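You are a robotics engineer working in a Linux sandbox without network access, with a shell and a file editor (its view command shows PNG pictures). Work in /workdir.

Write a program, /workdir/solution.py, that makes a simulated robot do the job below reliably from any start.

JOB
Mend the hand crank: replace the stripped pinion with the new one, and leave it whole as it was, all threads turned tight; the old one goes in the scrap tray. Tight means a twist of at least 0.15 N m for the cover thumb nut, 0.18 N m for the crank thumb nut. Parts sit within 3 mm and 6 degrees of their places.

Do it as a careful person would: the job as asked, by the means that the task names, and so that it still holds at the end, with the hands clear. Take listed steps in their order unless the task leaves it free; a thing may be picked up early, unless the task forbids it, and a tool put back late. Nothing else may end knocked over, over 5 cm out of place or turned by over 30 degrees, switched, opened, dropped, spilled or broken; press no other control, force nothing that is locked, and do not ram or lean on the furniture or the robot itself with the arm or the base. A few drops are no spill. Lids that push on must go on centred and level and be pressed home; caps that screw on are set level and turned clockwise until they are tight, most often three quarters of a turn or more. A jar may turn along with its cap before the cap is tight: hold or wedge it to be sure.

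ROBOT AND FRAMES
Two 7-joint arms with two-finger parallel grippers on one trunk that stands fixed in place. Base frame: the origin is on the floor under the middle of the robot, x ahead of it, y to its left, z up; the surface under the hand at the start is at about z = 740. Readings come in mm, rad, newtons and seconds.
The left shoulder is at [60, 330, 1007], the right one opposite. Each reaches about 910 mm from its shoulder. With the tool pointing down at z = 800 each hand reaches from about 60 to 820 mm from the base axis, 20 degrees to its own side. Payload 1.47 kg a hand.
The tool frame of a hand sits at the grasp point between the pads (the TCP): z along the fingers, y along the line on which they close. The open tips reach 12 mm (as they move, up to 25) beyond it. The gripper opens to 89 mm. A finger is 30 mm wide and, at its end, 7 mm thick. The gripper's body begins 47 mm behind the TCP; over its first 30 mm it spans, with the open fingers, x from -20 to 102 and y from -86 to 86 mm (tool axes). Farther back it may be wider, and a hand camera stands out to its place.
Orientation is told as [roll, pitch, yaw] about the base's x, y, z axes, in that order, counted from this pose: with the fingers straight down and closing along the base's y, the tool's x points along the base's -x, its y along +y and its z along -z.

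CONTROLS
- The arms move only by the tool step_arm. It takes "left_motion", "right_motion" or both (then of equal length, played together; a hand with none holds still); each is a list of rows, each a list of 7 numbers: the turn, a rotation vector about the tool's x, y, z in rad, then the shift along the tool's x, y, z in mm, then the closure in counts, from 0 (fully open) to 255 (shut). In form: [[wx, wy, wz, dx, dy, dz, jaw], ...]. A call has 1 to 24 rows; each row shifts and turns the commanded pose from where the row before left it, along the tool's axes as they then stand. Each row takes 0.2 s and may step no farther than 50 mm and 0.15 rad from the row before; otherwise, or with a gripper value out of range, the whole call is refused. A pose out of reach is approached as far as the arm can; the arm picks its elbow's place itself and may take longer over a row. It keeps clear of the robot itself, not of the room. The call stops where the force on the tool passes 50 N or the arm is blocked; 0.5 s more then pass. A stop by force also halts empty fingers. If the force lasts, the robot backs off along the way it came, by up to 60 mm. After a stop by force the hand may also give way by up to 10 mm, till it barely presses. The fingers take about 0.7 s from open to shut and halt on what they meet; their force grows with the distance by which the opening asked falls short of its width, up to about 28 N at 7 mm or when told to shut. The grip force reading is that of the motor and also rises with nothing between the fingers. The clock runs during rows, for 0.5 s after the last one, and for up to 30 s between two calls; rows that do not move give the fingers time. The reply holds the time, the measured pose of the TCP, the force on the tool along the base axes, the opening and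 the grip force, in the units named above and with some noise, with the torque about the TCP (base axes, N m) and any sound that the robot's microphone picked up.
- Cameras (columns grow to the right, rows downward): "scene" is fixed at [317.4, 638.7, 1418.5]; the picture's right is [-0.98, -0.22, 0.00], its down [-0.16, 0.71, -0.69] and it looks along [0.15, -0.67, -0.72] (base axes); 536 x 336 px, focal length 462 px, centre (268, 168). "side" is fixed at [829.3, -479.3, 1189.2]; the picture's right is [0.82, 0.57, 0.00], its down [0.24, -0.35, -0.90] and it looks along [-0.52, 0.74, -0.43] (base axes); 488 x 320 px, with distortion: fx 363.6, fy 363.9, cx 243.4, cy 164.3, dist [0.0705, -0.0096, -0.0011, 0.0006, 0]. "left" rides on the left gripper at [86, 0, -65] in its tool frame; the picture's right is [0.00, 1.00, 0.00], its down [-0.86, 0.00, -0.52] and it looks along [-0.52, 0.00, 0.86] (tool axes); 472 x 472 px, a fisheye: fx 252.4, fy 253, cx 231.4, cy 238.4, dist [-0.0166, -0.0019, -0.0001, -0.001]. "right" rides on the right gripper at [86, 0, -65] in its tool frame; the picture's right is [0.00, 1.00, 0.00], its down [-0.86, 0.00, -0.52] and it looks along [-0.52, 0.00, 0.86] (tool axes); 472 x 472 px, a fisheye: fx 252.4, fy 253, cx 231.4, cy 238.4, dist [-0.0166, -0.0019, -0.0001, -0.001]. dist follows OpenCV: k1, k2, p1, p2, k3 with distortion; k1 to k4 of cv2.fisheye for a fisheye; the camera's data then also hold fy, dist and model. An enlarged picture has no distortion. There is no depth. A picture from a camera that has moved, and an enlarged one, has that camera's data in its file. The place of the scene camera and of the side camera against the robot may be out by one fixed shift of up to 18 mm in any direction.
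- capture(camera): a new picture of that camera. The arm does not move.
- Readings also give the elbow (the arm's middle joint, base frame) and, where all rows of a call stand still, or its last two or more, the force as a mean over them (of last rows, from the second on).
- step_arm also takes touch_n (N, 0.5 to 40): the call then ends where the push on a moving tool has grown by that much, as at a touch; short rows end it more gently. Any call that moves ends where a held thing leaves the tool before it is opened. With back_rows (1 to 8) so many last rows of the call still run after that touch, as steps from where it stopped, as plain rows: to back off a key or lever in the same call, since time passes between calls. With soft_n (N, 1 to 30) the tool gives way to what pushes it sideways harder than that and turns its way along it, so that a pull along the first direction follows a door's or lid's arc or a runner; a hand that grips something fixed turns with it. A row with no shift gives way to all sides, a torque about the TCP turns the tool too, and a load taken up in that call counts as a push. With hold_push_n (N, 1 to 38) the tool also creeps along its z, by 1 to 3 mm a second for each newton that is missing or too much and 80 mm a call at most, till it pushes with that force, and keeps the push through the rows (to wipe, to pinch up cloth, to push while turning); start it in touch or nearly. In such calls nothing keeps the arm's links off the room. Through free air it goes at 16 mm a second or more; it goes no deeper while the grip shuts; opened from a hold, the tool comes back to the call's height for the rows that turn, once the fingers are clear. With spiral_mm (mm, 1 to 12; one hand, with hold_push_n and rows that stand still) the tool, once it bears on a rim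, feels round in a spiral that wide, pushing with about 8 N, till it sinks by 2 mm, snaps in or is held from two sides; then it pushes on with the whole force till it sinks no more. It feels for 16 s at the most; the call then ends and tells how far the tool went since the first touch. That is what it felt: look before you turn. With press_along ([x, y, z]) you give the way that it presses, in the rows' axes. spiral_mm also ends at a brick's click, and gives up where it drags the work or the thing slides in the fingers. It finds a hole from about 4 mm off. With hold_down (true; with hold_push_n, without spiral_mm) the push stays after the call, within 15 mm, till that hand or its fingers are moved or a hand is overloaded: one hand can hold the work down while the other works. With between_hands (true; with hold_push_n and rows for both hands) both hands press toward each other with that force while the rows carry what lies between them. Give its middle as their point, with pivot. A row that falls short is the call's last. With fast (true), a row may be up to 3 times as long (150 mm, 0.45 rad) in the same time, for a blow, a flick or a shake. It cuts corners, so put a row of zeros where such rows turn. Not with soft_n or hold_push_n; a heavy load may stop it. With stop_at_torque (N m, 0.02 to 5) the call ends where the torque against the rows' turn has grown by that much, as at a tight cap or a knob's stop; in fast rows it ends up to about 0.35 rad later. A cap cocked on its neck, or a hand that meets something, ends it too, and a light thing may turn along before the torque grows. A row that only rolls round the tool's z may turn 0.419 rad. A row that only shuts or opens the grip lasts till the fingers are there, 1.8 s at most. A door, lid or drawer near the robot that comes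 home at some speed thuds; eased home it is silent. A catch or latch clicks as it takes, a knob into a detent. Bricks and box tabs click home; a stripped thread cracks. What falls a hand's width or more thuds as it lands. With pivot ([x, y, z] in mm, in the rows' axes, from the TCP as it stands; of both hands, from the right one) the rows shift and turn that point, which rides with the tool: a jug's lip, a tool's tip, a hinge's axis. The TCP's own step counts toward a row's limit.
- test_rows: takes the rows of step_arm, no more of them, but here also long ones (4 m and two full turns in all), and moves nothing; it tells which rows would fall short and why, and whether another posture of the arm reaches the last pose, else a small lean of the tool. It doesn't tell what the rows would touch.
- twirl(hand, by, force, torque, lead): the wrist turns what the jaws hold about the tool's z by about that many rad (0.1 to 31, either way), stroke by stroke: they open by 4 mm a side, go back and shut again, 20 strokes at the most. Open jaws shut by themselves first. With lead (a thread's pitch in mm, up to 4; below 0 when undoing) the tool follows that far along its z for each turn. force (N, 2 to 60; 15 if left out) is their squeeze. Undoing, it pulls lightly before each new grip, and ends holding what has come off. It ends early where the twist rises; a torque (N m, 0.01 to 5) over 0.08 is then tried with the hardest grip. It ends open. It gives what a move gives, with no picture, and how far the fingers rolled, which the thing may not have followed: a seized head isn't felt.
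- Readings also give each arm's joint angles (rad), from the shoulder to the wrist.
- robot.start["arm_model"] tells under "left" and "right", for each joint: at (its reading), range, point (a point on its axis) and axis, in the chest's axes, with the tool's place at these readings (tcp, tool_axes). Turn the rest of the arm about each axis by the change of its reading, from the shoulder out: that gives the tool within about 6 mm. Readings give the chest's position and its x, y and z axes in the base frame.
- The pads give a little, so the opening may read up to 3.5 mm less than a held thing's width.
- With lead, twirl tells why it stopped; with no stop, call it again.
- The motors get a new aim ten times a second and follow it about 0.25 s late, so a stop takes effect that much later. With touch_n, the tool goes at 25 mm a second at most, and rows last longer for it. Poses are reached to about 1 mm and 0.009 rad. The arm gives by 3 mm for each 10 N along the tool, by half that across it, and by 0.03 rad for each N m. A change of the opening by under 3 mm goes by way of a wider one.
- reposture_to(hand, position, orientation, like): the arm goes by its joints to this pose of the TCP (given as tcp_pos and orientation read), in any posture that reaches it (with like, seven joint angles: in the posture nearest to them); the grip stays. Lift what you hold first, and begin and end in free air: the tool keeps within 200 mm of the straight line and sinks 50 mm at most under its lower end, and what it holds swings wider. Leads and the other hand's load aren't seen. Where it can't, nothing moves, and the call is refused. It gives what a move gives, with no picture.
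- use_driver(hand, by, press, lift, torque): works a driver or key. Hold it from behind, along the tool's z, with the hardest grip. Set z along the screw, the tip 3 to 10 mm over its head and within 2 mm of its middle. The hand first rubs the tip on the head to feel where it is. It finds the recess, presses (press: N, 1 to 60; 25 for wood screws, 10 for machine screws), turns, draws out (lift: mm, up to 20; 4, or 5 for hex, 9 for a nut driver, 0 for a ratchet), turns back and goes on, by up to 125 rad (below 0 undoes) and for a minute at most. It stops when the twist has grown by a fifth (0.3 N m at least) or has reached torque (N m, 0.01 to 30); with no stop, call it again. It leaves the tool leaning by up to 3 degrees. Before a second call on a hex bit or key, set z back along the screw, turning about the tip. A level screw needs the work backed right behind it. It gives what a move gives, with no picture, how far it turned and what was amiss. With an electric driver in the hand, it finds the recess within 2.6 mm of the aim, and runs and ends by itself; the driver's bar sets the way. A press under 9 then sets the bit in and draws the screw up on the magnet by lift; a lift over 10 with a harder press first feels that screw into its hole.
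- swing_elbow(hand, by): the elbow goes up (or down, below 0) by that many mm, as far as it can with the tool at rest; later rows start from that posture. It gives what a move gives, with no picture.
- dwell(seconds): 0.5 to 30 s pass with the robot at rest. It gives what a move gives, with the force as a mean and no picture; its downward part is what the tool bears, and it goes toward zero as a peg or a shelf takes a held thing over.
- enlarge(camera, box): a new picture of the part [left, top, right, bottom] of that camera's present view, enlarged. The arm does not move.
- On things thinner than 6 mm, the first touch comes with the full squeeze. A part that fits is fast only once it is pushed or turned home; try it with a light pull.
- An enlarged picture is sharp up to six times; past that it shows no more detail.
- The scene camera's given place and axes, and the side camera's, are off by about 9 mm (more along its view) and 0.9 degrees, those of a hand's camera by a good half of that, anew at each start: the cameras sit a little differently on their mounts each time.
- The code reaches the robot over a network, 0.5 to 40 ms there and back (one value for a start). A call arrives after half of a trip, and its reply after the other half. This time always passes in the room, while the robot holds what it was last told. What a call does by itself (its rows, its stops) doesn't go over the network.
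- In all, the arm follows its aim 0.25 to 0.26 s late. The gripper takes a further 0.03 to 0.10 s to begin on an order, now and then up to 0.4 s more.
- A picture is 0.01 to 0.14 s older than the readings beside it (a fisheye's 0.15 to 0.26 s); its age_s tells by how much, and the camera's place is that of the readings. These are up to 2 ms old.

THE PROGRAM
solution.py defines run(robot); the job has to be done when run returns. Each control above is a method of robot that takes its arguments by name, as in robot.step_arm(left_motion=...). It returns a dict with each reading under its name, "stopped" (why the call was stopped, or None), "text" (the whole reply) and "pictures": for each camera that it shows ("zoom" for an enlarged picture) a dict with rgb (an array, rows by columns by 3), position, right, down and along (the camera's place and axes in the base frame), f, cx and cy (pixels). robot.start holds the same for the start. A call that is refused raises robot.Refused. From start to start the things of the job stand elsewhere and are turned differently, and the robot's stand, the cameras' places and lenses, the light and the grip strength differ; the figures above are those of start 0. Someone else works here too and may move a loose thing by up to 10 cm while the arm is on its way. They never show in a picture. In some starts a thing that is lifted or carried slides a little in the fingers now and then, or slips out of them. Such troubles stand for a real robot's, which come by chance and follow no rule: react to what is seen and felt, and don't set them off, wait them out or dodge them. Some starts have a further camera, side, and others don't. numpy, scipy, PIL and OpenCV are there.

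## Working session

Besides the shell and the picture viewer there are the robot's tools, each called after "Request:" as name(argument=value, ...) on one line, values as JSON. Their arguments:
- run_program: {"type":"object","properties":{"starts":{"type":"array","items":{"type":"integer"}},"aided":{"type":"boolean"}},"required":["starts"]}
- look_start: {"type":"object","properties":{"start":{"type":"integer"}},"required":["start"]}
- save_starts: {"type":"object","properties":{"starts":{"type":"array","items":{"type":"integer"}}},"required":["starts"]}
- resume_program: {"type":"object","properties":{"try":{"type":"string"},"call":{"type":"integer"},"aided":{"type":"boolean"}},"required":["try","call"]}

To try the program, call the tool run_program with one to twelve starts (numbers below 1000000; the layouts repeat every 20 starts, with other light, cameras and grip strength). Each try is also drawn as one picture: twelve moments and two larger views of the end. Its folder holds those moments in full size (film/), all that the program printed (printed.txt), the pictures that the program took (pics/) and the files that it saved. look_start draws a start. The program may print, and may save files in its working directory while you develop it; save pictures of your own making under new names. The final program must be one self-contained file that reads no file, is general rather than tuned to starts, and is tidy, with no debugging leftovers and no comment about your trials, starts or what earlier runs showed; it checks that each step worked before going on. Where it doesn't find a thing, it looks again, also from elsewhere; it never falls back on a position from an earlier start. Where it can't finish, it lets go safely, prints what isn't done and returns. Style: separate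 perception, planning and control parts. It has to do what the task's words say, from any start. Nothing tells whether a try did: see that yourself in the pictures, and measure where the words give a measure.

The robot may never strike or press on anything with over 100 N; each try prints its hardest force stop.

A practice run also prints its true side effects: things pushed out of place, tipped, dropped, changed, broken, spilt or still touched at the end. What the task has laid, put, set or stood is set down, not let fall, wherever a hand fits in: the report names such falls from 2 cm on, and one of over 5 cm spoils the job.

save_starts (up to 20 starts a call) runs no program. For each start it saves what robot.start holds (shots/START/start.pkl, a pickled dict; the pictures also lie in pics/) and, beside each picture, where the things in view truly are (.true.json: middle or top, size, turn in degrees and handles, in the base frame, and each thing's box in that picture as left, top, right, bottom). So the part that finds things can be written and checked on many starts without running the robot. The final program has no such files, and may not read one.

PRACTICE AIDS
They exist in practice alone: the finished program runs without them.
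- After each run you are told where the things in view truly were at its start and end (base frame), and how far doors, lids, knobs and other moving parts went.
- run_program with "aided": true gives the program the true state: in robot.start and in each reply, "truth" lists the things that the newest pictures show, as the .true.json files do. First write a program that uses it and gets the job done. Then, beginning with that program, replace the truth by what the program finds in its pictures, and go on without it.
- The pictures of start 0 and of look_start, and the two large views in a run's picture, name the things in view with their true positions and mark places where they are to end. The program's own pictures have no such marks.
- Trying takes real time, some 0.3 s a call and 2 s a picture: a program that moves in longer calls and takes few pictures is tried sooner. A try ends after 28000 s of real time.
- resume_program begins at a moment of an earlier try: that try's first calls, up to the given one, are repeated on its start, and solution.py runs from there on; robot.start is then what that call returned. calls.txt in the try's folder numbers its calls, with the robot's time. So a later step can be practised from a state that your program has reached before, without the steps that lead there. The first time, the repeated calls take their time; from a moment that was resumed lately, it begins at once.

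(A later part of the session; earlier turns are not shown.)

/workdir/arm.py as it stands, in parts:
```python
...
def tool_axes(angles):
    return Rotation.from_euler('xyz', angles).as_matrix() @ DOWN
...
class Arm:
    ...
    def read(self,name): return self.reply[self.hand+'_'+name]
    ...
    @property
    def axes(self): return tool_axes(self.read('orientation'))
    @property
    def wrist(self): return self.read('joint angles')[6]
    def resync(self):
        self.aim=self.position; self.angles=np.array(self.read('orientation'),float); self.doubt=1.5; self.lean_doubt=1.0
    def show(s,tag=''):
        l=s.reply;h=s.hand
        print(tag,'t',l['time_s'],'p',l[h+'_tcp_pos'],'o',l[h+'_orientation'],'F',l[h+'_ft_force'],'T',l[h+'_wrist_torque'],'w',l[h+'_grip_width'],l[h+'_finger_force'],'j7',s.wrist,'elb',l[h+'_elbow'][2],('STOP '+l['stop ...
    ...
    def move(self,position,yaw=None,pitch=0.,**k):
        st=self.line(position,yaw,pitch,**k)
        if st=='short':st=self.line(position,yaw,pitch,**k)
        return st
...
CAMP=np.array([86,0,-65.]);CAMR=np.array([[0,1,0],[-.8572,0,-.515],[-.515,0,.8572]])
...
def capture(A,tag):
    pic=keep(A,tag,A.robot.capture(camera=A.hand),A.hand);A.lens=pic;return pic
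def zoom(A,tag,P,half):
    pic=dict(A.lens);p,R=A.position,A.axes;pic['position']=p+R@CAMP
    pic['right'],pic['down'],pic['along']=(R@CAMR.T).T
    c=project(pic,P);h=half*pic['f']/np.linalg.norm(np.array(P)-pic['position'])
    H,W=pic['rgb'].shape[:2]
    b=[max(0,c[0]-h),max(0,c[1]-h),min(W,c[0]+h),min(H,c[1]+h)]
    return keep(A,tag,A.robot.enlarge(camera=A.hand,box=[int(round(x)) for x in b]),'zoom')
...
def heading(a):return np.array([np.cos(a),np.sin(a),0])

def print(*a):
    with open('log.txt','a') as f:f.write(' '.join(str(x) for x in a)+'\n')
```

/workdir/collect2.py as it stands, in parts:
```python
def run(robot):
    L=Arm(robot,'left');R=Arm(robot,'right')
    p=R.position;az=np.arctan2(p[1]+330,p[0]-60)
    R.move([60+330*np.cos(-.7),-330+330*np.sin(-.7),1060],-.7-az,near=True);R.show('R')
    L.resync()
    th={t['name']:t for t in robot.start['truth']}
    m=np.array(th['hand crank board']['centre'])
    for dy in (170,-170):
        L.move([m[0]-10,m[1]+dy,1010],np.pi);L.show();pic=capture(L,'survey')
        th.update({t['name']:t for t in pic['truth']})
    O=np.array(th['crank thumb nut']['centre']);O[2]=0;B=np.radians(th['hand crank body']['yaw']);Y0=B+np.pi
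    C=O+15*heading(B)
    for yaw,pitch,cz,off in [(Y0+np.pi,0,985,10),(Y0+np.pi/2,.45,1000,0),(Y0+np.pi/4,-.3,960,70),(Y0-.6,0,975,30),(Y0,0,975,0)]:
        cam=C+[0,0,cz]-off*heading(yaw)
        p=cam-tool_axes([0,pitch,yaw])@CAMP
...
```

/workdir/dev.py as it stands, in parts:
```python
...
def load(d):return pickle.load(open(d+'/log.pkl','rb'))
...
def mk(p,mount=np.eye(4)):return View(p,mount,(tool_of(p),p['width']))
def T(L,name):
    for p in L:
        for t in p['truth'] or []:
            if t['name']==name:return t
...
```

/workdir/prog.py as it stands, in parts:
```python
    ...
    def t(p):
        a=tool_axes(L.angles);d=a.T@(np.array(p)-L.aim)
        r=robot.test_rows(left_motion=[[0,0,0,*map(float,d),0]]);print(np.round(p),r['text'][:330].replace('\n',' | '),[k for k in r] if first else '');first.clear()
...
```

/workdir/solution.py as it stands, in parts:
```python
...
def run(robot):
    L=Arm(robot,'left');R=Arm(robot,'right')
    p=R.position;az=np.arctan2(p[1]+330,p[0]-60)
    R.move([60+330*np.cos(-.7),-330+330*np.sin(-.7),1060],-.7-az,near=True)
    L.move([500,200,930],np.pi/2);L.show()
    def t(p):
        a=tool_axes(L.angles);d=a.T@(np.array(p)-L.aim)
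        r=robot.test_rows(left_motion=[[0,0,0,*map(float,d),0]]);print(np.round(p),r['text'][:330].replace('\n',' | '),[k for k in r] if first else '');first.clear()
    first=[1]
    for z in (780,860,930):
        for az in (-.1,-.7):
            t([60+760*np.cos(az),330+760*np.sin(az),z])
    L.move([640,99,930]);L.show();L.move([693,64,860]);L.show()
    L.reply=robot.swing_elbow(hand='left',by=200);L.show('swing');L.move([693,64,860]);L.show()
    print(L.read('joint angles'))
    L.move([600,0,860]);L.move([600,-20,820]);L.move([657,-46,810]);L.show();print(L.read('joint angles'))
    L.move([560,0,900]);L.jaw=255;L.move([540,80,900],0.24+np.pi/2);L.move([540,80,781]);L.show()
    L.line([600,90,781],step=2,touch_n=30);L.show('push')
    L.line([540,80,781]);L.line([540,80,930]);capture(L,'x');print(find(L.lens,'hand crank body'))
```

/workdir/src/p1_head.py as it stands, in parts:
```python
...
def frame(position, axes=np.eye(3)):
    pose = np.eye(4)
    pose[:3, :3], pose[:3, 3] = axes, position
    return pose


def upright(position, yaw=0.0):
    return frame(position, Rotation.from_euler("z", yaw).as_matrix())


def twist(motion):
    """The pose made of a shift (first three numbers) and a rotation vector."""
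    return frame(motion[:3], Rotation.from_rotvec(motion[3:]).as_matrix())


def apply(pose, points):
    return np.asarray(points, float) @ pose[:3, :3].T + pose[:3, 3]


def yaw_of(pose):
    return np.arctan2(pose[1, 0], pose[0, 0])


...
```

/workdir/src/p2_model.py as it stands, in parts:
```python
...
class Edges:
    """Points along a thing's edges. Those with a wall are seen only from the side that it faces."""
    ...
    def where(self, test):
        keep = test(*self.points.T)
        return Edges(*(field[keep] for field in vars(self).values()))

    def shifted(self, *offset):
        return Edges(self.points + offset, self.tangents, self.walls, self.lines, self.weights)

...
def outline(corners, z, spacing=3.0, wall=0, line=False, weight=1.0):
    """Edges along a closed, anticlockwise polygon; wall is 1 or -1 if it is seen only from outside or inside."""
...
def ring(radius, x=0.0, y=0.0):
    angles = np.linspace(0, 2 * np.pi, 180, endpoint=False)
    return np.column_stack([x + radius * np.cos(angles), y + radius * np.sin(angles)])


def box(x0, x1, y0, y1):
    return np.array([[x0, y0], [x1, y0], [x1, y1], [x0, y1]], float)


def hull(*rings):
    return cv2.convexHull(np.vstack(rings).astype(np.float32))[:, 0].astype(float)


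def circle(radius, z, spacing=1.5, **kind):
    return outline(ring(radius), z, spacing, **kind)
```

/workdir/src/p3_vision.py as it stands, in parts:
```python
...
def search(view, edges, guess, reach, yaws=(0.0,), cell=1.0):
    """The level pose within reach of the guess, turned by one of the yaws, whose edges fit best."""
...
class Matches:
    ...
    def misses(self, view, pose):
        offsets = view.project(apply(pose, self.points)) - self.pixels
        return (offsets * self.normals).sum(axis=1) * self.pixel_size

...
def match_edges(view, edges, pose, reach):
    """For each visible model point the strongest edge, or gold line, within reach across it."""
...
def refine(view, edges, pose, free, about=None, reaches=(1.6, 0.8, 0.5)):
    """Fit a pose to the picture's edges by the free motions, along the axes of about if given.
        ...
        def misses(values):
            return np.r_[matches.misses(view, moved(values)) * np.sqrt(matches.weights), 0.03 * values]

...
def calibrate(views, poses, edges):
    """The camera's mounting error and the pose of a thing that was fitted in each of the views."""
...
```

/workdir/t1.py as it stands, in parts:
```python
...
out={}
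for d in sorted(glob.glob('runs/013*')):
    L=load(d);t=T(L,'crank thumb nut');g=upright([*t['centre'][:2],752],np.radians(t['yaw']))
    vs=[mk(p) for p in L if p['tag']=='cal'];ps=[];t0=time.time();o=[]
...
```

View /workdir/v/b.png

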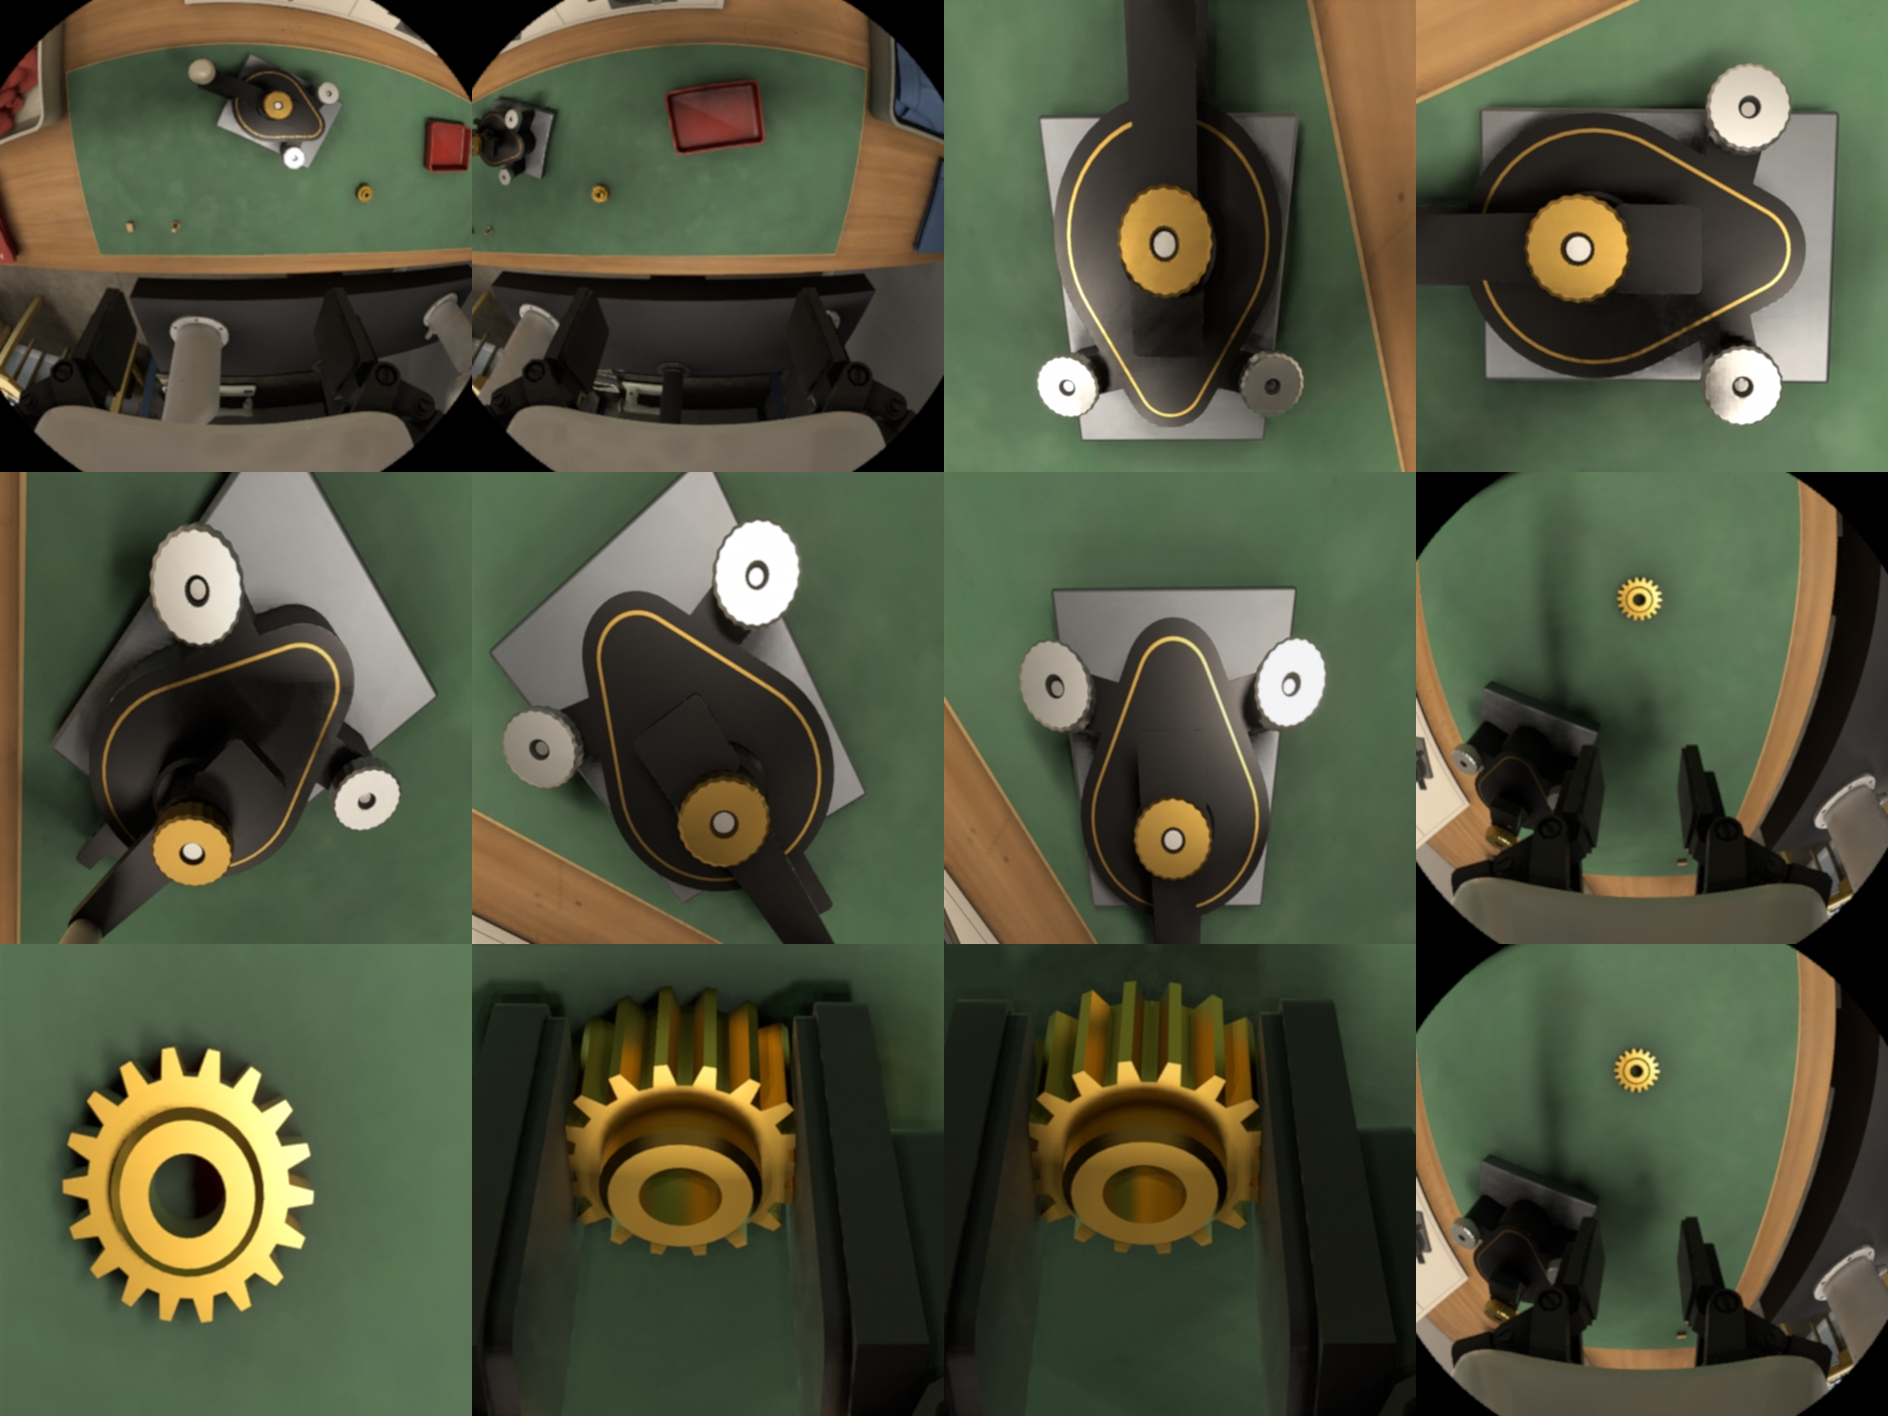

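View /workdir/v/a.png

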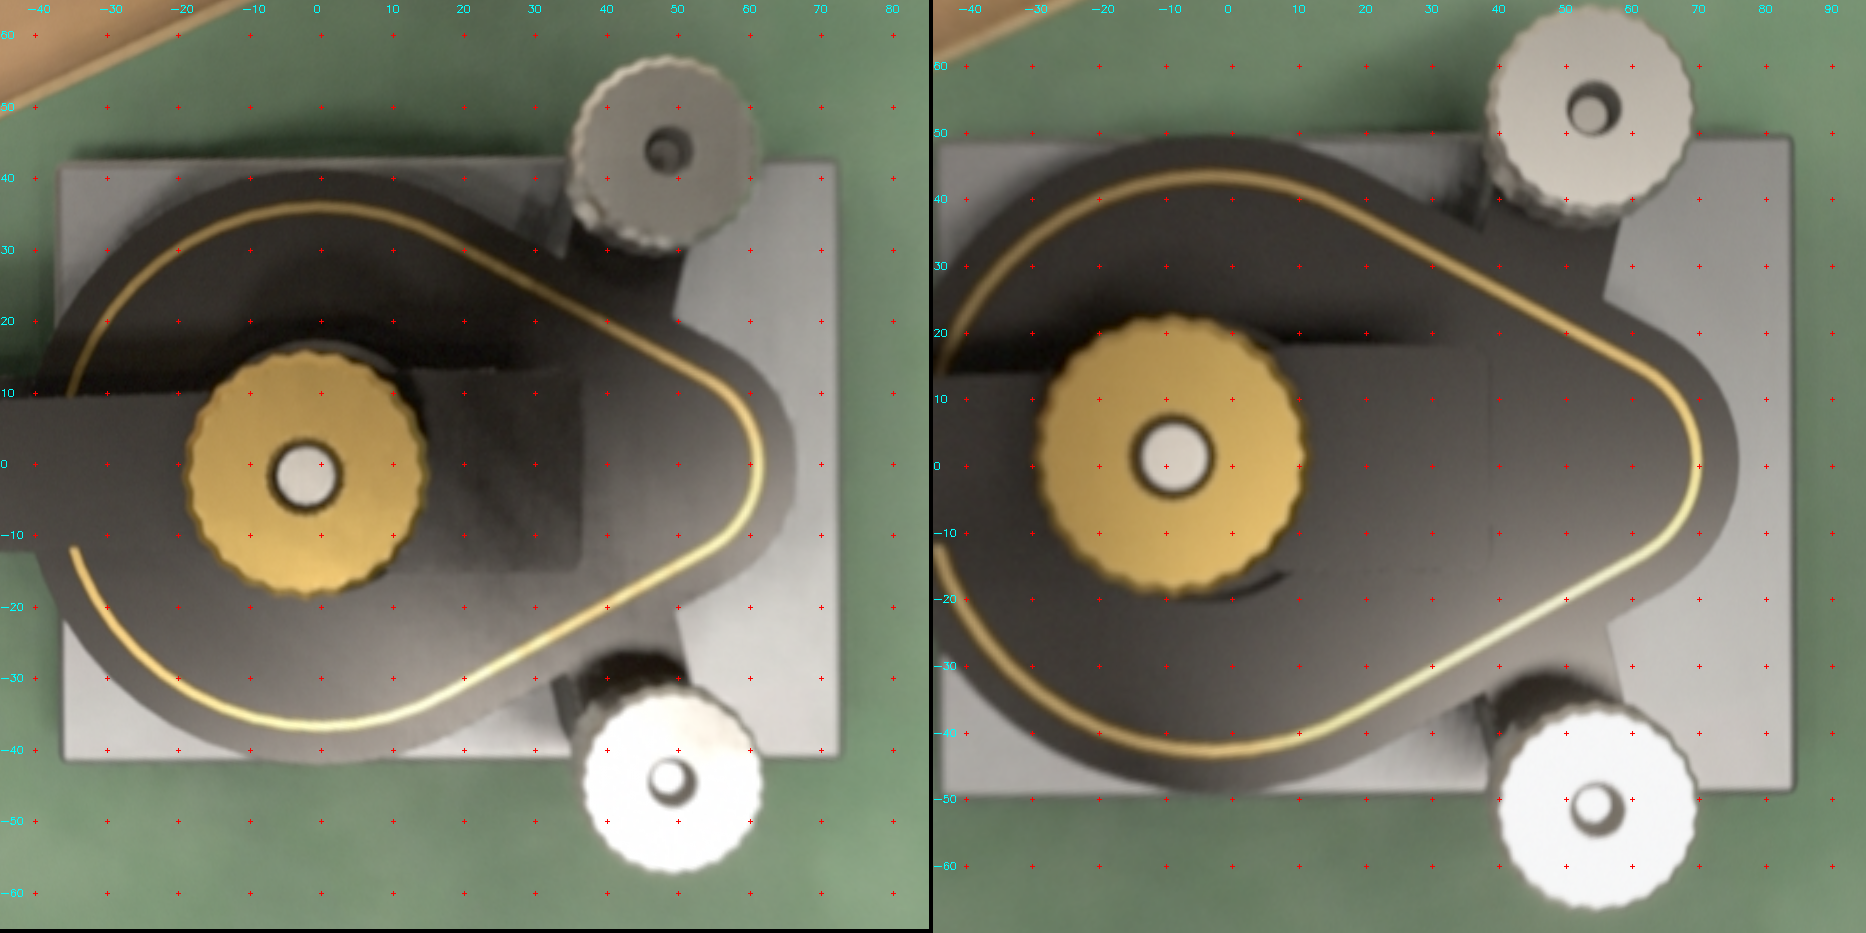

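```bash
cd /workdir && cat > t3.py <<'E'
exec(open('dev.py').read())
import time
from scipy.sparse import lil_matrix
clear=lambda u,v,z:(u>0)|(np.abs(v)>20)
G={'gold':outline(hull(ring(36.3),ring(13,48)),48,2,line=True,weight=2).where(clear),
 'cover':outline(hull(ring(41.5),ring(18,48)),48,2).where(lambda u,v,z:((u>52)|(u<25))&clear(u,v,z)),
 'plate_end':outline(box(-44,85,-50,50),16,3).where(lambda u,v,z:u>84),
 'plate_side':outline(box(-44,85,-50,50),16,3).where(lambda u,v,z:(np.abs(v)>49.9)),
 'plate_back':outline(box(-44,85,-50,50),16,3).where(lambda u,v,z:(u<-43.9)&(np.abs(v)>25)),
 'cn':circle(11.8,61).shifted(46,41,0)+circle(11.8,61).shifted(46,-41,0),
 'ch':circle(3.3,61,1).shifted(46,41,0)+circle(3.3,61,1).shifted(46,-41,0),
 'kn':circle(12.8,90),'kh':circle(4.3,90,1),'ax':circle(3.3,88,1)}
names=list(G);prm={k:np.zeros(4) for k in G}   # dr,dz,du,dv(sym)
def shaped(k,p):
    e=G[k];n=np.cross(e.tangents,[0,0,1])
    P=e.points+p[0]*n+[p[2],0,p[1]]
    if k in('cn','ch'):P=P+np.sign(e.points[:,1:2])*[0,p[3],0]
    if k in('gold','cover'):P=P+(e.points[:,:1]/48).clip(0,1)*n*p[3]
    return P
def model():
    E=None
    for k in names:
        e=G[k];e=Edges(shaped(k,prm[k]),e.tangents,e.walls,e.lines,e.weights);E=e if E is None else E+e
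    return E
S=[]
for d in sorted(glob.glob('runs/013*')):
    L=load(d);t=T(L,'crank thumb nut');g=upright([*t['centre'][:2],752],np.radians(t['yaw']))
    vs=[mk(p) for p in L if p['tag']=='cal'];ps=[];o=[];E=model()
    for v in vs:
        p,s=max((search(v,E,g@frame([0,0,dz]),14,np.radians([-2,0,2])) for dz in(-6,0,6)),key=lambda r:r[1]);p,q=refine(v,E,p,(X,Y,Z,YAW));p,q=refine(v,E,p,range(6));ps.append(p);o+=[s,q]
    m,p,q=calibrate(vs,ps,E)
    print(d,np.array(o),'mount',m[:3,3],np.degrees(Rotation.from_matrix(m[:3,:3]).as_rotvec()),'pose',p[:3,3]-g[:3,3],np.degrees(yaw_of(p)-yaw_of(g)).round(2),round(q,2))
    S.append([vs,m,p,g])
for it in range(3):
    M=[]
    for s,(vs,m,p,g) in enumerate(S):
        for v in vs:
            v.mount=m
            for k in names:
                e=G[k];P=shaped(k,prm[k]);mt=match_edges(v,Edges(P,e.tangents,e.walls,e.lines,e.weights),p,[1.,.6,.5][it])
                if mt:M.append((s,v,k,mt,cKDTree(P).query(mt.points)[1]))
    n=len(S)*10
    def res(x):
        ms=[S[s][1]@twist(x[s*10:s*10+6]*[1,1,1,.005,.005,.005]) for s in range(len(S))]
        ps=[upright(S[s][2][:3,3]+x[s*10+6:s*10+9],yaw_of(S[s][2])+.02*x[s*10+9]) for s in range(len(S))]
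        Ps={k:shaped(k,prm[k]+x[n+4*i:n+4*i+4]) for i,k in enumerate(names)}
        r=[]
        for s,v,k,mt,ix in M:
            v.mount=ms[s];mt.points=Ps[k][ix];r.append(mt.misses(v,ps[s]))
        res.out=ms,ps,r
        pk=prm['kh']+x[n+4*names.index('kh'):][:4]
        return np.concatenate(r+[.02*x,[30*pk[1],30*pk[2]]])
    x=np.zeros(n+4*len(names))
    for k in range(4):
        r=res(x);w=1/np.sqrt(1+(r/.15)**2);w[-2:]=1
        J=np.column_stack([(res(x+1e-3*np.eye(len(x))[i])-r)/1e-3 for i in range(len(x))]) if k==0 else J
        x-=np.linalg.lstsq(J*w[:,None],r*w,rcond=None)[0]
    res(x);ms,ps,r=res.out
    for s in range(len(S)):S[s][1],S[s][2]=ms[s],ps[s]
    for i,k in enumerate(names):prm[k]+=x[n+4*i:n+4*i+4]
for k in names:print(k,prm[k],'mad',np.median(np.abs(np.concatenate([q for q,mm in zip(r,M) if mm[2]==k]))).round(2))
for vs,m,p,g in S:print('mount',m[:3,3],np.degrees(Rotation.from_matrix(m[:3,:3]).as_rotvec()),'pose',p[:3,3]-g[:3,3],np.degrees(yaw_of(p)-yaw_of(g)).round(2))
pickle.dump({d:(s[1],s[2]) for d,s in zip(sorted(glob.glob('runs/013*')),S)},open('cal.pkl','wb'))
E
time python3 t3.py
```

```text
runs/013_start11 [0.72 0.75 0.75 0.66 0.65 0.68 0.77 0.7  0.76 0.76] mount [ 3.06 -2.75  2.23] [ 0.19 -0.04 -0.21] pose [ 0.47 -0.02 -1.48] -0.14 0.5
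runs/013_start13 [0.76 0.7  0.75 0.62 0.66 0.65 0.7  0.62 0.7  0.63] mount [-0.71 -1.07  7.6 ] [0.08 0.01 0.18] pose [ 0.62  0.34 -0.52] -0.1 0.58
runs/013_start15 [0.72 0.76 0.74 0.68 0.64 0.61 0.73 0.68 0.72 0.7 ] mount [-4.07  1.59 -0.84] [ 0.17 -0.97  0.78] pose [ 0.43 -0.04 -1.  ] 0.34 0.59
runs/013_start2 [0.73 0.71 0.75 0.67 0.67 0.65 0.75 0.66 0.77 0.67] mount [3.71 0.43 0.05] [ 0.03 -0.62  0.91] pose [ 0.23  0.83 -0.75] -1.07 0.56
runs/013_start3 [0.74 0.74 0.74 0.64 0.67 0.64 0.76 0.63 0.74 0.63] mount [-0.47  0.85  9.69] [ 0.38 -1.27  1.97] pose [0.53 2.71 1.27] -1.35 0.45
runs/013_start4 [0.77 0.74 0.76 0.68 0.66 0.67 0.75 0.68 0.75 0.64] mount [-2.2   1.1   9.92] [ 0.01 -0.24  0.39] pose [-0.07  0.68 -1.91] -0.16 0.55
runs/013_start5 [0.72 0.77 0.76 0.67 0.68 0.66 0.77 0.63 0.74 0.65] mount [0.91 0.09 7.45] [ 0.22 -0.92  1.34] pose [-0.06  0.22  0.36] -0.9 0.57
runs/013_start6 [0.72 0.76 0.73 0.62 0.69 0.67 0.74 0.67 0.74 0.71] mount [-0.38 -3.44 -1.76] [ 0.16  0.02 -0.56] pose [ 0.26 -0.41 -1.28] 0.62 0.52
runs/013_start7 [0.71 0.71 0.78 0.62 0.68 0.68 0.75 0.66 0.73 0.48] mount [0.06 1.84 3.18] [ 0.05 -1.22  0.39] pose [ 0.08  0.4  -3.22] 0.03 0.4
runs/013_start9 [0.71 0.76 0.75 0.66 0.67 0.65 0.77 0.66 0.74 0.74] mount [-4.54 -1.31  1.6 ] [0.26 0.25 0.81] pose [-1.35  0.27 -1.04] -0.48 0.47
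gold [ 0.07 -0.23 -0.09  0.36] mad 0.08
cover [ 0.21 -0.51 -0.17  0.63] mad 0.13
plate_end [-0.24 -0.1   0.27  0.  ] mad 0.16
plate_side [ 0.09 -0.61 -0.   -0.  ] mad 0.19
plate_back [-0.22  0.99  0.28  0.  ] mad 0.23
cn [-0.2   0.1   0.17  0.07] mad 0.21
ch [-0.11  0.15  0.06 -0.04] mad 0.17
kn [-0.09 -0.58 -0.04  0.  ] mad 0.21
kh [-0.18 -0.   -0.   -0.  ] mad 0.17
ax [-0.12 -0.26 -0.03  0.  ] mad 0.17
mount [ 3.29 -3.08  1.8 ] [ 0.08 -0.08 -0.26] pose [ 0.48  0.09 -1.35] -0.21
mount [-0.5  -1.44  7.21] [-0.05 -0.01  0.1 ] pose [ 0.47  0.43 -0.66] -0.06
mount [-4.78  0.96 -0.38] [ 0.04 -0.8   0.88] pose [ 0.56  0.1  -1.95] 0.12
mount [ 4.3   0.32 -0.02] [-0.01 -0.79  0.84] pose [ 0.22  0.99 -0.96] -1.01
mount [-0.17  0.59  9.47] [ 0.29 -1.35  1.91] pose [0.58 2.85 0.84] -1.42
mount [-2.08  0.86  9.53] [-0.08 -0.33  0.43] pose [-0.12  0.94 -2.04] -0.29
mount [ 1.32 -0.26  6.96] [ 0.08 -0.96  1.12] pose [-0.22  0.24  0.43] -0.82
mount [-0.07 -3.15 -2.11] [ 0.23 -0.06 -0.62] pose [ 0.22 -0.39 -1.25] 0.49
mount [0.33 2.06 3.12] [ 0.11 -1.33  0.39] pose [ 0.09  0.54 -3.65] -0.13
mount [-4.44 -1.54  1.45] [0.18 0.21 0.86] pose [-1.35  0.34 -1.15] -0.65
real	1m9.056s
user	1m16.272s
sys	0m1.982s
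```

```bash
cd /workdir && cat >> src/p2_model.py <<'E'
E
cat > t4.py <<'E'
exec(open('dev.py').read())
clear=lambda u,v,z:(u>0)|(np.abs(v)>20)
E=(outline(hull(ring(36.4),ring(13.4,48)),48,2,line=True,weight=2).where(clear)
 +outline(hull(ring(41.7),ring(18.7,48)),48,2).where(lambda u,v,z:((u>52)|(u<25))&clear(u,v,z))
 +outline(box(-44,85,-50,50),16,3).where(lambda u,v,z:(u>-43)|(np.abs(v)>25))
 +circle(11.6,61).shifted(46.1,41,0)+circle(11.6,61).shifted(46.1,-41,0)
 +circle(3.2,61,1).shifted(46.1,41,0)+circle(3.2,61,1).shifted(46.1,-41,0)+circle(12.7,90)+circle(4.1,90,1)+circle(3.2,88,1))
cal=pickle.load(open('cal.pkl','rb'))
for d,(m,p) in cal.items():
    L=load(d);print(d)
    for x in L:
        if x['tag']!='cal':continue
        v=mk(x,m);a,q=refine(v,E,p,(X,Y,YAW),reaches=(2,1,.6,.5));b,q2=refine(v,E,a,range(6),reaches=(.8,.5,.5))
        c=np.array([15,0,55.]);mt=match_edges(v,E,b,.5)
        print('  ',x['tcp'],x['ori'],(apply(a,c)-apply(p,c))[:2],np.degrees(yaw_of(a)-yaw_of(p)).round(2),round(q,2),'|',apply(b,c)-apply(p,c),np.degrees(Rotation.from_matrix(b[:3,:3]@p[:3,:3].T).as_rotvec()),round(q2,2),np.median(np.abs(mt.misses(v,b))).round(2),x.get('age_s'))
E
python3 t4.py; grep -h "in hand" runs/013*/log.txt | head -30
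```

```text
runs/013_start11
   [583.7 239.9 919.6] [ 0.  0. -2.] [-0.11 -0.1 ] -0.08 0.84 | [-0.13 -0.06  0.34] [ 0.06 -0.19 -0.04] 0.82 0.12 0.232
   [572.1 329.  904.9] [-0.    0.45  2.7 ] [-0.05  0.17] -0.74 0.77 | [-0.12  0.05 -0.46] [ 0.25 -0.13 -0.7 ] 0.79 0.1 0.21
   [606.2 337.8 923.6] [ 0.   -0.3   1.92] [-0.57 -1.29] 0.02 0.74 | [-0.63 -1.27 -0.24] [ 0.13 -0.05 -0.02] 0.74 0.08 0.24
   [666.  337.5 909.3] [ 0.   -0.    0.54] [-0.04  0.81] 0.19 0.57 | [-0.01  0.44 -1.87] [0.11 0.16 0.3 ] 0.77 0.09 0.212
   [653.1 386.3 911.1] [0.   0.   1.14] [ 0.57 -0.35] 0.78 0.81 | [ 0.64 -0.35  0.1 ] [0.09 0.19 0.73] 0.82 0.09 0.227
runs/013_start13
   [453.1 -65.8 919.9] [-0.    0.   -1.12] [-0.01 -0.02] 0.11 0.78 | [-0.03  0.03  0.3 ] [-0.12  0.08  0.13] 0.79 0.08 0.187
   [375.7 -20.  904.9] [-0.    0.45 -2.7 ] [-0.03  0.05] -0.17 0.78 | [-0.02  0.   -0.38] [ 0.18 -0.07 -0.16] 0.81 0.08 0.186
   [391.1  12.4 923.9] [ 0.   -0.3   2.81] [ 0.09 -0.06] -0.02 0.72 | [ 0.04 -0.05 -0.18] [-0.19 -0.19  0.01] 0.74 0.08 0.176
   [428.8  58.9 909.2] [ 0.   -0.    1.42] [-0.47 -0.56] -0.27 0.69 | [-0.4  -0.53 -0.58] [-0.18 -0.28 -0.38] 0.74 0.08 0.188
   [382.4  80.9 910.4] [-0.    0.    2.02] [0.01 0.23] 0.12 0.71 | [ 0.07  0.17 -0.52] [ 0.12  0.23 -0.02] 0.74 0.11 0.17
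runs/013_start15
   [447.  180.5 921.9] [ 0.   -0.   -1.92] [0.06 0.13] -0.08 0.82 | [0.14 0.22 0.3 ] [-0.06  0.17 -0.1 ] 0.82 0.07 0.165
   [427.7 267.7 904.7] [0.   0.45 2.79] [-0.    0.02] -0.02 0.77 | [-0.01 -0.1  -0.27] [ 0.45 -0.01 -0.03] 0.82 0.09 0.181
   [460.1 281.4 922.5] [-0.   -0.3   2.01] [-0.14  2.16] -0.28 0.75 | [-0.07  2.13  0.18] [ 0.14  0.1  -0.27] 0.75 0.1 0.184
   [518.4 284.3 909.1] [ 0.   -0.    0.62] [-0.09 -0.13] -0.3 0.82 | [-0.12 -0.14 -0.2 ] [ 0.13 -0.13 -0.32] 0.81 0.07 0.165
   [502.8 332.5 909.9] [-0.    0.    1.22] [0.01 0.09] 0.1 0.85 | [-0.03  0.04 -0.32] [ 0.02 -0.11  0.09] 0.84 0.11 0.166
runs/013_start2
   [460.3 131.5 919.4] [ 0.   -0.   -1.99] [0.05 0.04] 0.15 0.77 | [ 0.05  0.07 -0.17] [-0.16  0.03  0.17] 0.76 0.06 0.212
   [446.  220.6 903.3] [0.   0.45 2.72] [-0.03  0.09] -0.35 0.76 | [-0.11 -0.05 -0.78] [ 0.38 -0.31 -0.39] 0.85 0.07 0.21
   [480.3 230.6 922.6] [ 0.   -0.3   1.93] [0.11 0.27] -0.63 0.67 | [ 0.09  0.4  -0.49] [ 0.16  0.5  -0.73] 0.76 0.1 0.218
   [540.1 229.8 909.6] [-0.    0.    0.55] [-0.67 -2.27] -0.95 0.68 | [-0.58 -2.27 -0.86] [-0.55  0.4  -0.96] 0.8 0.09 0.226
   [527.3 280.  909.7] [-0.    0.    1.15] [-0.05 -0.09] 0.16 0.85 | [-0.05 -0.06  0.12] [-0.07  0.01  0.17] 0.85 0.1 0.224
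runs/013_start3
   [451.7 227.9 920.1] [ 0.01  0.   -2.01] [0.18 0.07] 0.1 0.76 | [ 0.01  0.1  -0.82] [ 0.17 -0.28 -0.01] 0.81 0.07 0.234
   [438.9 315.7 905.1] [0.   0.45 2.71] [-0.13  0.02] -0.54 0.69 | [-0.28 -0.22 -0.26] [ 0.9  -0.5  -0.52] 0.78 0.08 0.252
   [475.2 324.9 923. ] [ 0.   -0.3   1.92] [-1.03 -0.17] -1.4 0.59 | [-0.89  0.03 -0.44] [ 0.17  1.1  -1.4 ] 0.73 0.09 0.245
   [531.8 322.8 909.4] [0.   0.   0.53] [ 0.16 -1.65] -1.06 0.62 | [ 0.24 -1.79 -0.86] [-0.14  0.52 -1.16] 0.78 0.06 0.255
   [519.8 373.8 909.5] [ 0.   -0.    1.13] [ 0.05 -0.18] 0.57 0.78 | [ 0.1  -0.14  0.45] [-0.1   0.14  0.66] 0.78 0.07 0.259
runs/013_start4
   [598.2 -13.3 982. ] [ 0.    0.   -2.56] [-0.   -0.21] -0.18 0.82 | [-0.03 -0.27  0.29] [ 0.1  -0.07 -0.16] 0.82 0.08 0.172
   [598.1  72.1 904.2] [-0.    0.45 -2.9 ] [-0.02  0.  ] 0.14 0.77 | [-0.06 -0.14  0.08] [ 0.52 -0.02  0.17] 0.82 0.06 0.159
   [618.  101.6 923.2] [ 0.  -0.3  2.6] [0.14 0.29] -0.14 0.72 | [ 0.09  0.24 -0.02] [-0.18 -0.52 -0.12] 0.76 0.1 0.179
   [666.6 136.3 911.2] [-0.    0.    1.22] [ 0.31 -2.4 ] -0.48 0.76 | [ 0.29 -2.32 -0.29] [-0.58 -0.04 -0.39] 0.83 0.09 0.181
   [625.6 168.1 910.5] [0.   0.   1.82] [-0.05  0.11] 0.0 0.77 | [-0.02 -0.06 -0.71] [-0.06  0.   -0.08] 0.81 0.13 0.177
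runs/013_start5
   [490.9  71.  918.5] [ 0.   -0.01 -2.13] [-0.04 -0.02] -0.02 0.83 | [-0.04  0.03 -0.08] [-0.14 -0.04  0.02] 0.82 0.08 0.176
   [490.9 161.3 904.9] [-0.    0.45  2.58] [-0.04  0.07] -0.45 0.75 | [-0.18 -0.02 -0.34] [ 0.39 -0.66 -0.34] 0.79 0.09 0.169
   [525.7 165.6 923.1] [ 0.   -0.3   1.79] [1.02 0.65] -0.04 0.72 | [ 1.06  0.69 -0.19] [-0.19  0.31 -0.06] 0.72 0.08 0.18
   [584.8 157.6 910.3] [ 0.   -0.    0.41] [0.02 0.14] -0.18 0.78 | [-0.    0.14 -0.27] [-0.07 -0.08 -0.18] 0.79 0.07 0.182
   [578.8 207.8 908.8] [-0.    0.    1.01] [-0.18 -0.14] 0.13 0.71 | [-0.37 -0.45 -1.11] [ 0.07 -0.09  0.06] 0.81 0.13 0.181
runs/013_start6
   [483.6 115.8 919.2] [ 0.   -0.   -2.12] [-0.19 -0.13] -0.42 0.84 | [-0.1   0.03  0.33] [-0.39  0.16 -0.32] 0.84 0.09 0.173
   [481.1 206.4 904.9] [-0.    0.46  2.58] [-0.04  0.04] -0.31 0.78 | [ 0.02 -0.04 -0.39] [ 0.24  0.46 -0.35] 0.78 0.1 0.177
   [516.4 210.2 922.7] [-0.  -0.3  1.8] [0.64 0.47] -0.12 0.74 | [ 0.71  0.47 -0.1 ] [ 0.03  0.24 -0.12] 0.75 0.1 0.166
   [574.9 201.8 910. ] [-0.01 -0.    0.41] [-0.55  1.05] -0.21 0.77 | [-0.53  1.08 -0.33] [-0.15  0.05 -0.2 ] 0.78 0.07 0.173
   [567.8 252.9 910.9] [-0.   -0.    1.01] [-0.02  0.05] 0.18 0.75 | [-0.03 -0.15 -0.79] [0.29 0.21 0.04] 0.84 0.14 0.172
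runs/013_start7
   [620.8  51.3 919.5] [ 0.    0.01 -1.67] [-0.01 -0.04] 0.08 0.75 | [-0.11 -0.05 -0.3 ] [ 0.07 -0.42  0.17] 0.78 0.08 0.162
   [579.4 132.3 905. ] [-0.    0.45  3.03] [-0.01  0.01] -0.07 0.79 | [-0.01  0.03 -0.04] [-0.14  0.03 -0.07] 0.81 0.06 0.155
   [609.8 152.6 922.8] [-0.   -0.3   2.25] [0.79 3.22] 0.01 0.71 | [ 0.67  3.23 -0.68] [-0.51  0.1   0.08] 0.77 0.1 0.175
   [665.4 170.  908.9] [-0.    0.    0.86] [ 0.05 -2.3 ] -0.03 0.81 | [ 0.16 -2.3  -0.13] [-0.2   0.56 -0.09] 0.82 0.07 0.18
   [638.4 212.8 908.4] [0.   0.   1.47] [-0.53  0.48] 0.15 0.58 | [-0.49  0.06 -1.36] [0.08 0.47 0.03] 0.8 0.11 0.179
runs/013_start9
   [443.9 234.9 920.5] [ 0.   0.  -2.1] [-0.05  0.03] 0.3 0.82 | [-0.12  0.18  0.3 ] [-0.44 -0.34  0.45] 0.84 0.11 0.211
   [441.2 326.6 905.4] [0.   0.45 2.6 ] [-0.03  0.  ] -0.25 0.78 | [ 0.01 -0.09 -0.28] [ 0.25  0.34 -0.31] 0.78 0.11 0.205
   [476.3 331.5 923.3] [ 0.   -0.29  1.81] [ 0.11 -0.43] -0.43 0.61 | [ 0.24 -0.53 -0.23] [ 0.57  0.61 -0.33] 0.73 0.1 0.198
   [535.2 325.5 910.4] [ 0.   -0.    0.43] [1.46 0.16] -0.48 0.77 | [1.51 0.12 0.57] [ 0.26  0.05 -0.59] 0.8 0.09 0.212
   [527.9 375.2 909.7] [ 0.   -0.    1.03] [-0.29  0.73] -0.05 0.74 | [-0.2   0.65 -0.46] [ 0.41  0.52 -0.1 ] 0.83 0.13 0.205
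   in hand [  0.4  -0.5 -20.5] 0
   in hand [ -0.1   0.  -20.5] 0
   in hand [ -0.1   0.5 -22.3] 0
   in hand [  0.2  -0.6 -21.2] 0
   in hand [ 64.1 -26.  -36.1] 0
   in hand [  0.5   1.1 -28.9] 0
   in hand [ -0.6  -0.6 -20.8] 1
   in hand [  0.3  -0.2 -21.4] 0
   in hand [ 26.7 -52.6 -35.3] 0
   in hand [ -0.2  -0.8 -20.3] 0
   in hand [  27.   -34.7 -135.9] 0
   in hand [  28.4  -34.8 -136.2] 0
   in hand [  0.7  -0.5 -20.1] 0
   in hand [-57.9 -47.7 -35. ] 0
   in hand [ -0.2   0.  -21.5] 0
   in hand [ -0.1   0.6 -20.6] 0
   in hand [  0.1  -0.6 -21.2] 0
   in hand [  0.3   0.7 -20. ] 0
   in hand [  0.5  -0.5 -20.8] 0
   in hand [ -0.2  -0.2 -20.9] 0
```

```bash
cd /workdir && cat > exp.py <<'E'
def print(*a):
    with open('log.txt','a') as f:f.write(' '.join(str(x) for x in a)+'\n')
def run(robot):
    L=Arm(robot,'left');R=Arm(robot,'right')
    p=R.position;az=np.arctan2(p[1]+330,p[0]-60)
    R.move([60+330*np.cos(-.7),-330+330*np.sin(-.7),1060],-.7-az,near=True);R.show('R')
    L.resync()
    th={t['name']:t for t in robot.start['truth']}
    m=np.array(th['hand crank board']['centre'])
    print('start joints',L.read('joint angles'))
    P=np.array([m[0]-10,m[1]+170,1010]);az=np.arctan2(P[1]-330,P[0]-60)
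    try:
        L.reply=robot.reposture_to(hand='left',position=P.tolist(),orientation=[0,0,np.pi],like=[-az,.3,0,1.7,0,1.3,0.]);L.show('rep');print(L.reply['text']);L.resync()
    except robot.Refused as e:print('refused',e)
    for dy in (170,-170):
        L.move([m[0]-10,m[1]+dy,1010],np.pi);L.show();print(L.read('joint angles'));L.reply=robot.dwell(seconds=.5);pic=capture(L,'survey')
        th.update({t['name']:t for t in pic['truth']})
    O=np.array(th['crank thumb nut']['centre']);O[2]=0;B=np.radians(th['hand crank body']['yaw']);Y0=B+np.pi
    C=O+15*heading(B)
    for yaw,pitch,cz,off in [(Y0+np.pi,0,985,10),(Y0+np.pi/2,.45,1000,0),(Y0+np.pi/4,-.3,960,70),(Y0-.6,0,975,30),(Y0,0,975,0)]:
        cam=C+[0,0,cz]-off*heading(yaw)
        p=cam-tool_axes([0,pitch,yaw])@CAMP
        L.move([p[0],p[1],max(p[2],905)],yaw,pitch);L.show('cal');print(L.read('joint angles'),'aim',p.round(1))
        for k in range(3):
            L.reply=robot.dwell(seconds=.5);print('   ',L.position,L.read('orientation'))
        zoom(L,'cal',C+[0,0,805],65)
    for q in ([657,-46,790],[693,64,829],[503,-203,790],[344,322,857],[300,100,782],[280,330,782],[700,0,930],[500,-250,900]):
        d=np.array(q)-L.position
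        r=robot.test_rows(left_motion=[[0,0,0,*(L.axes.T@d),0]]);print(q,r['text'][:300])
E
cat arm.py exp.py > solution.py
```

```text
(no output)
```

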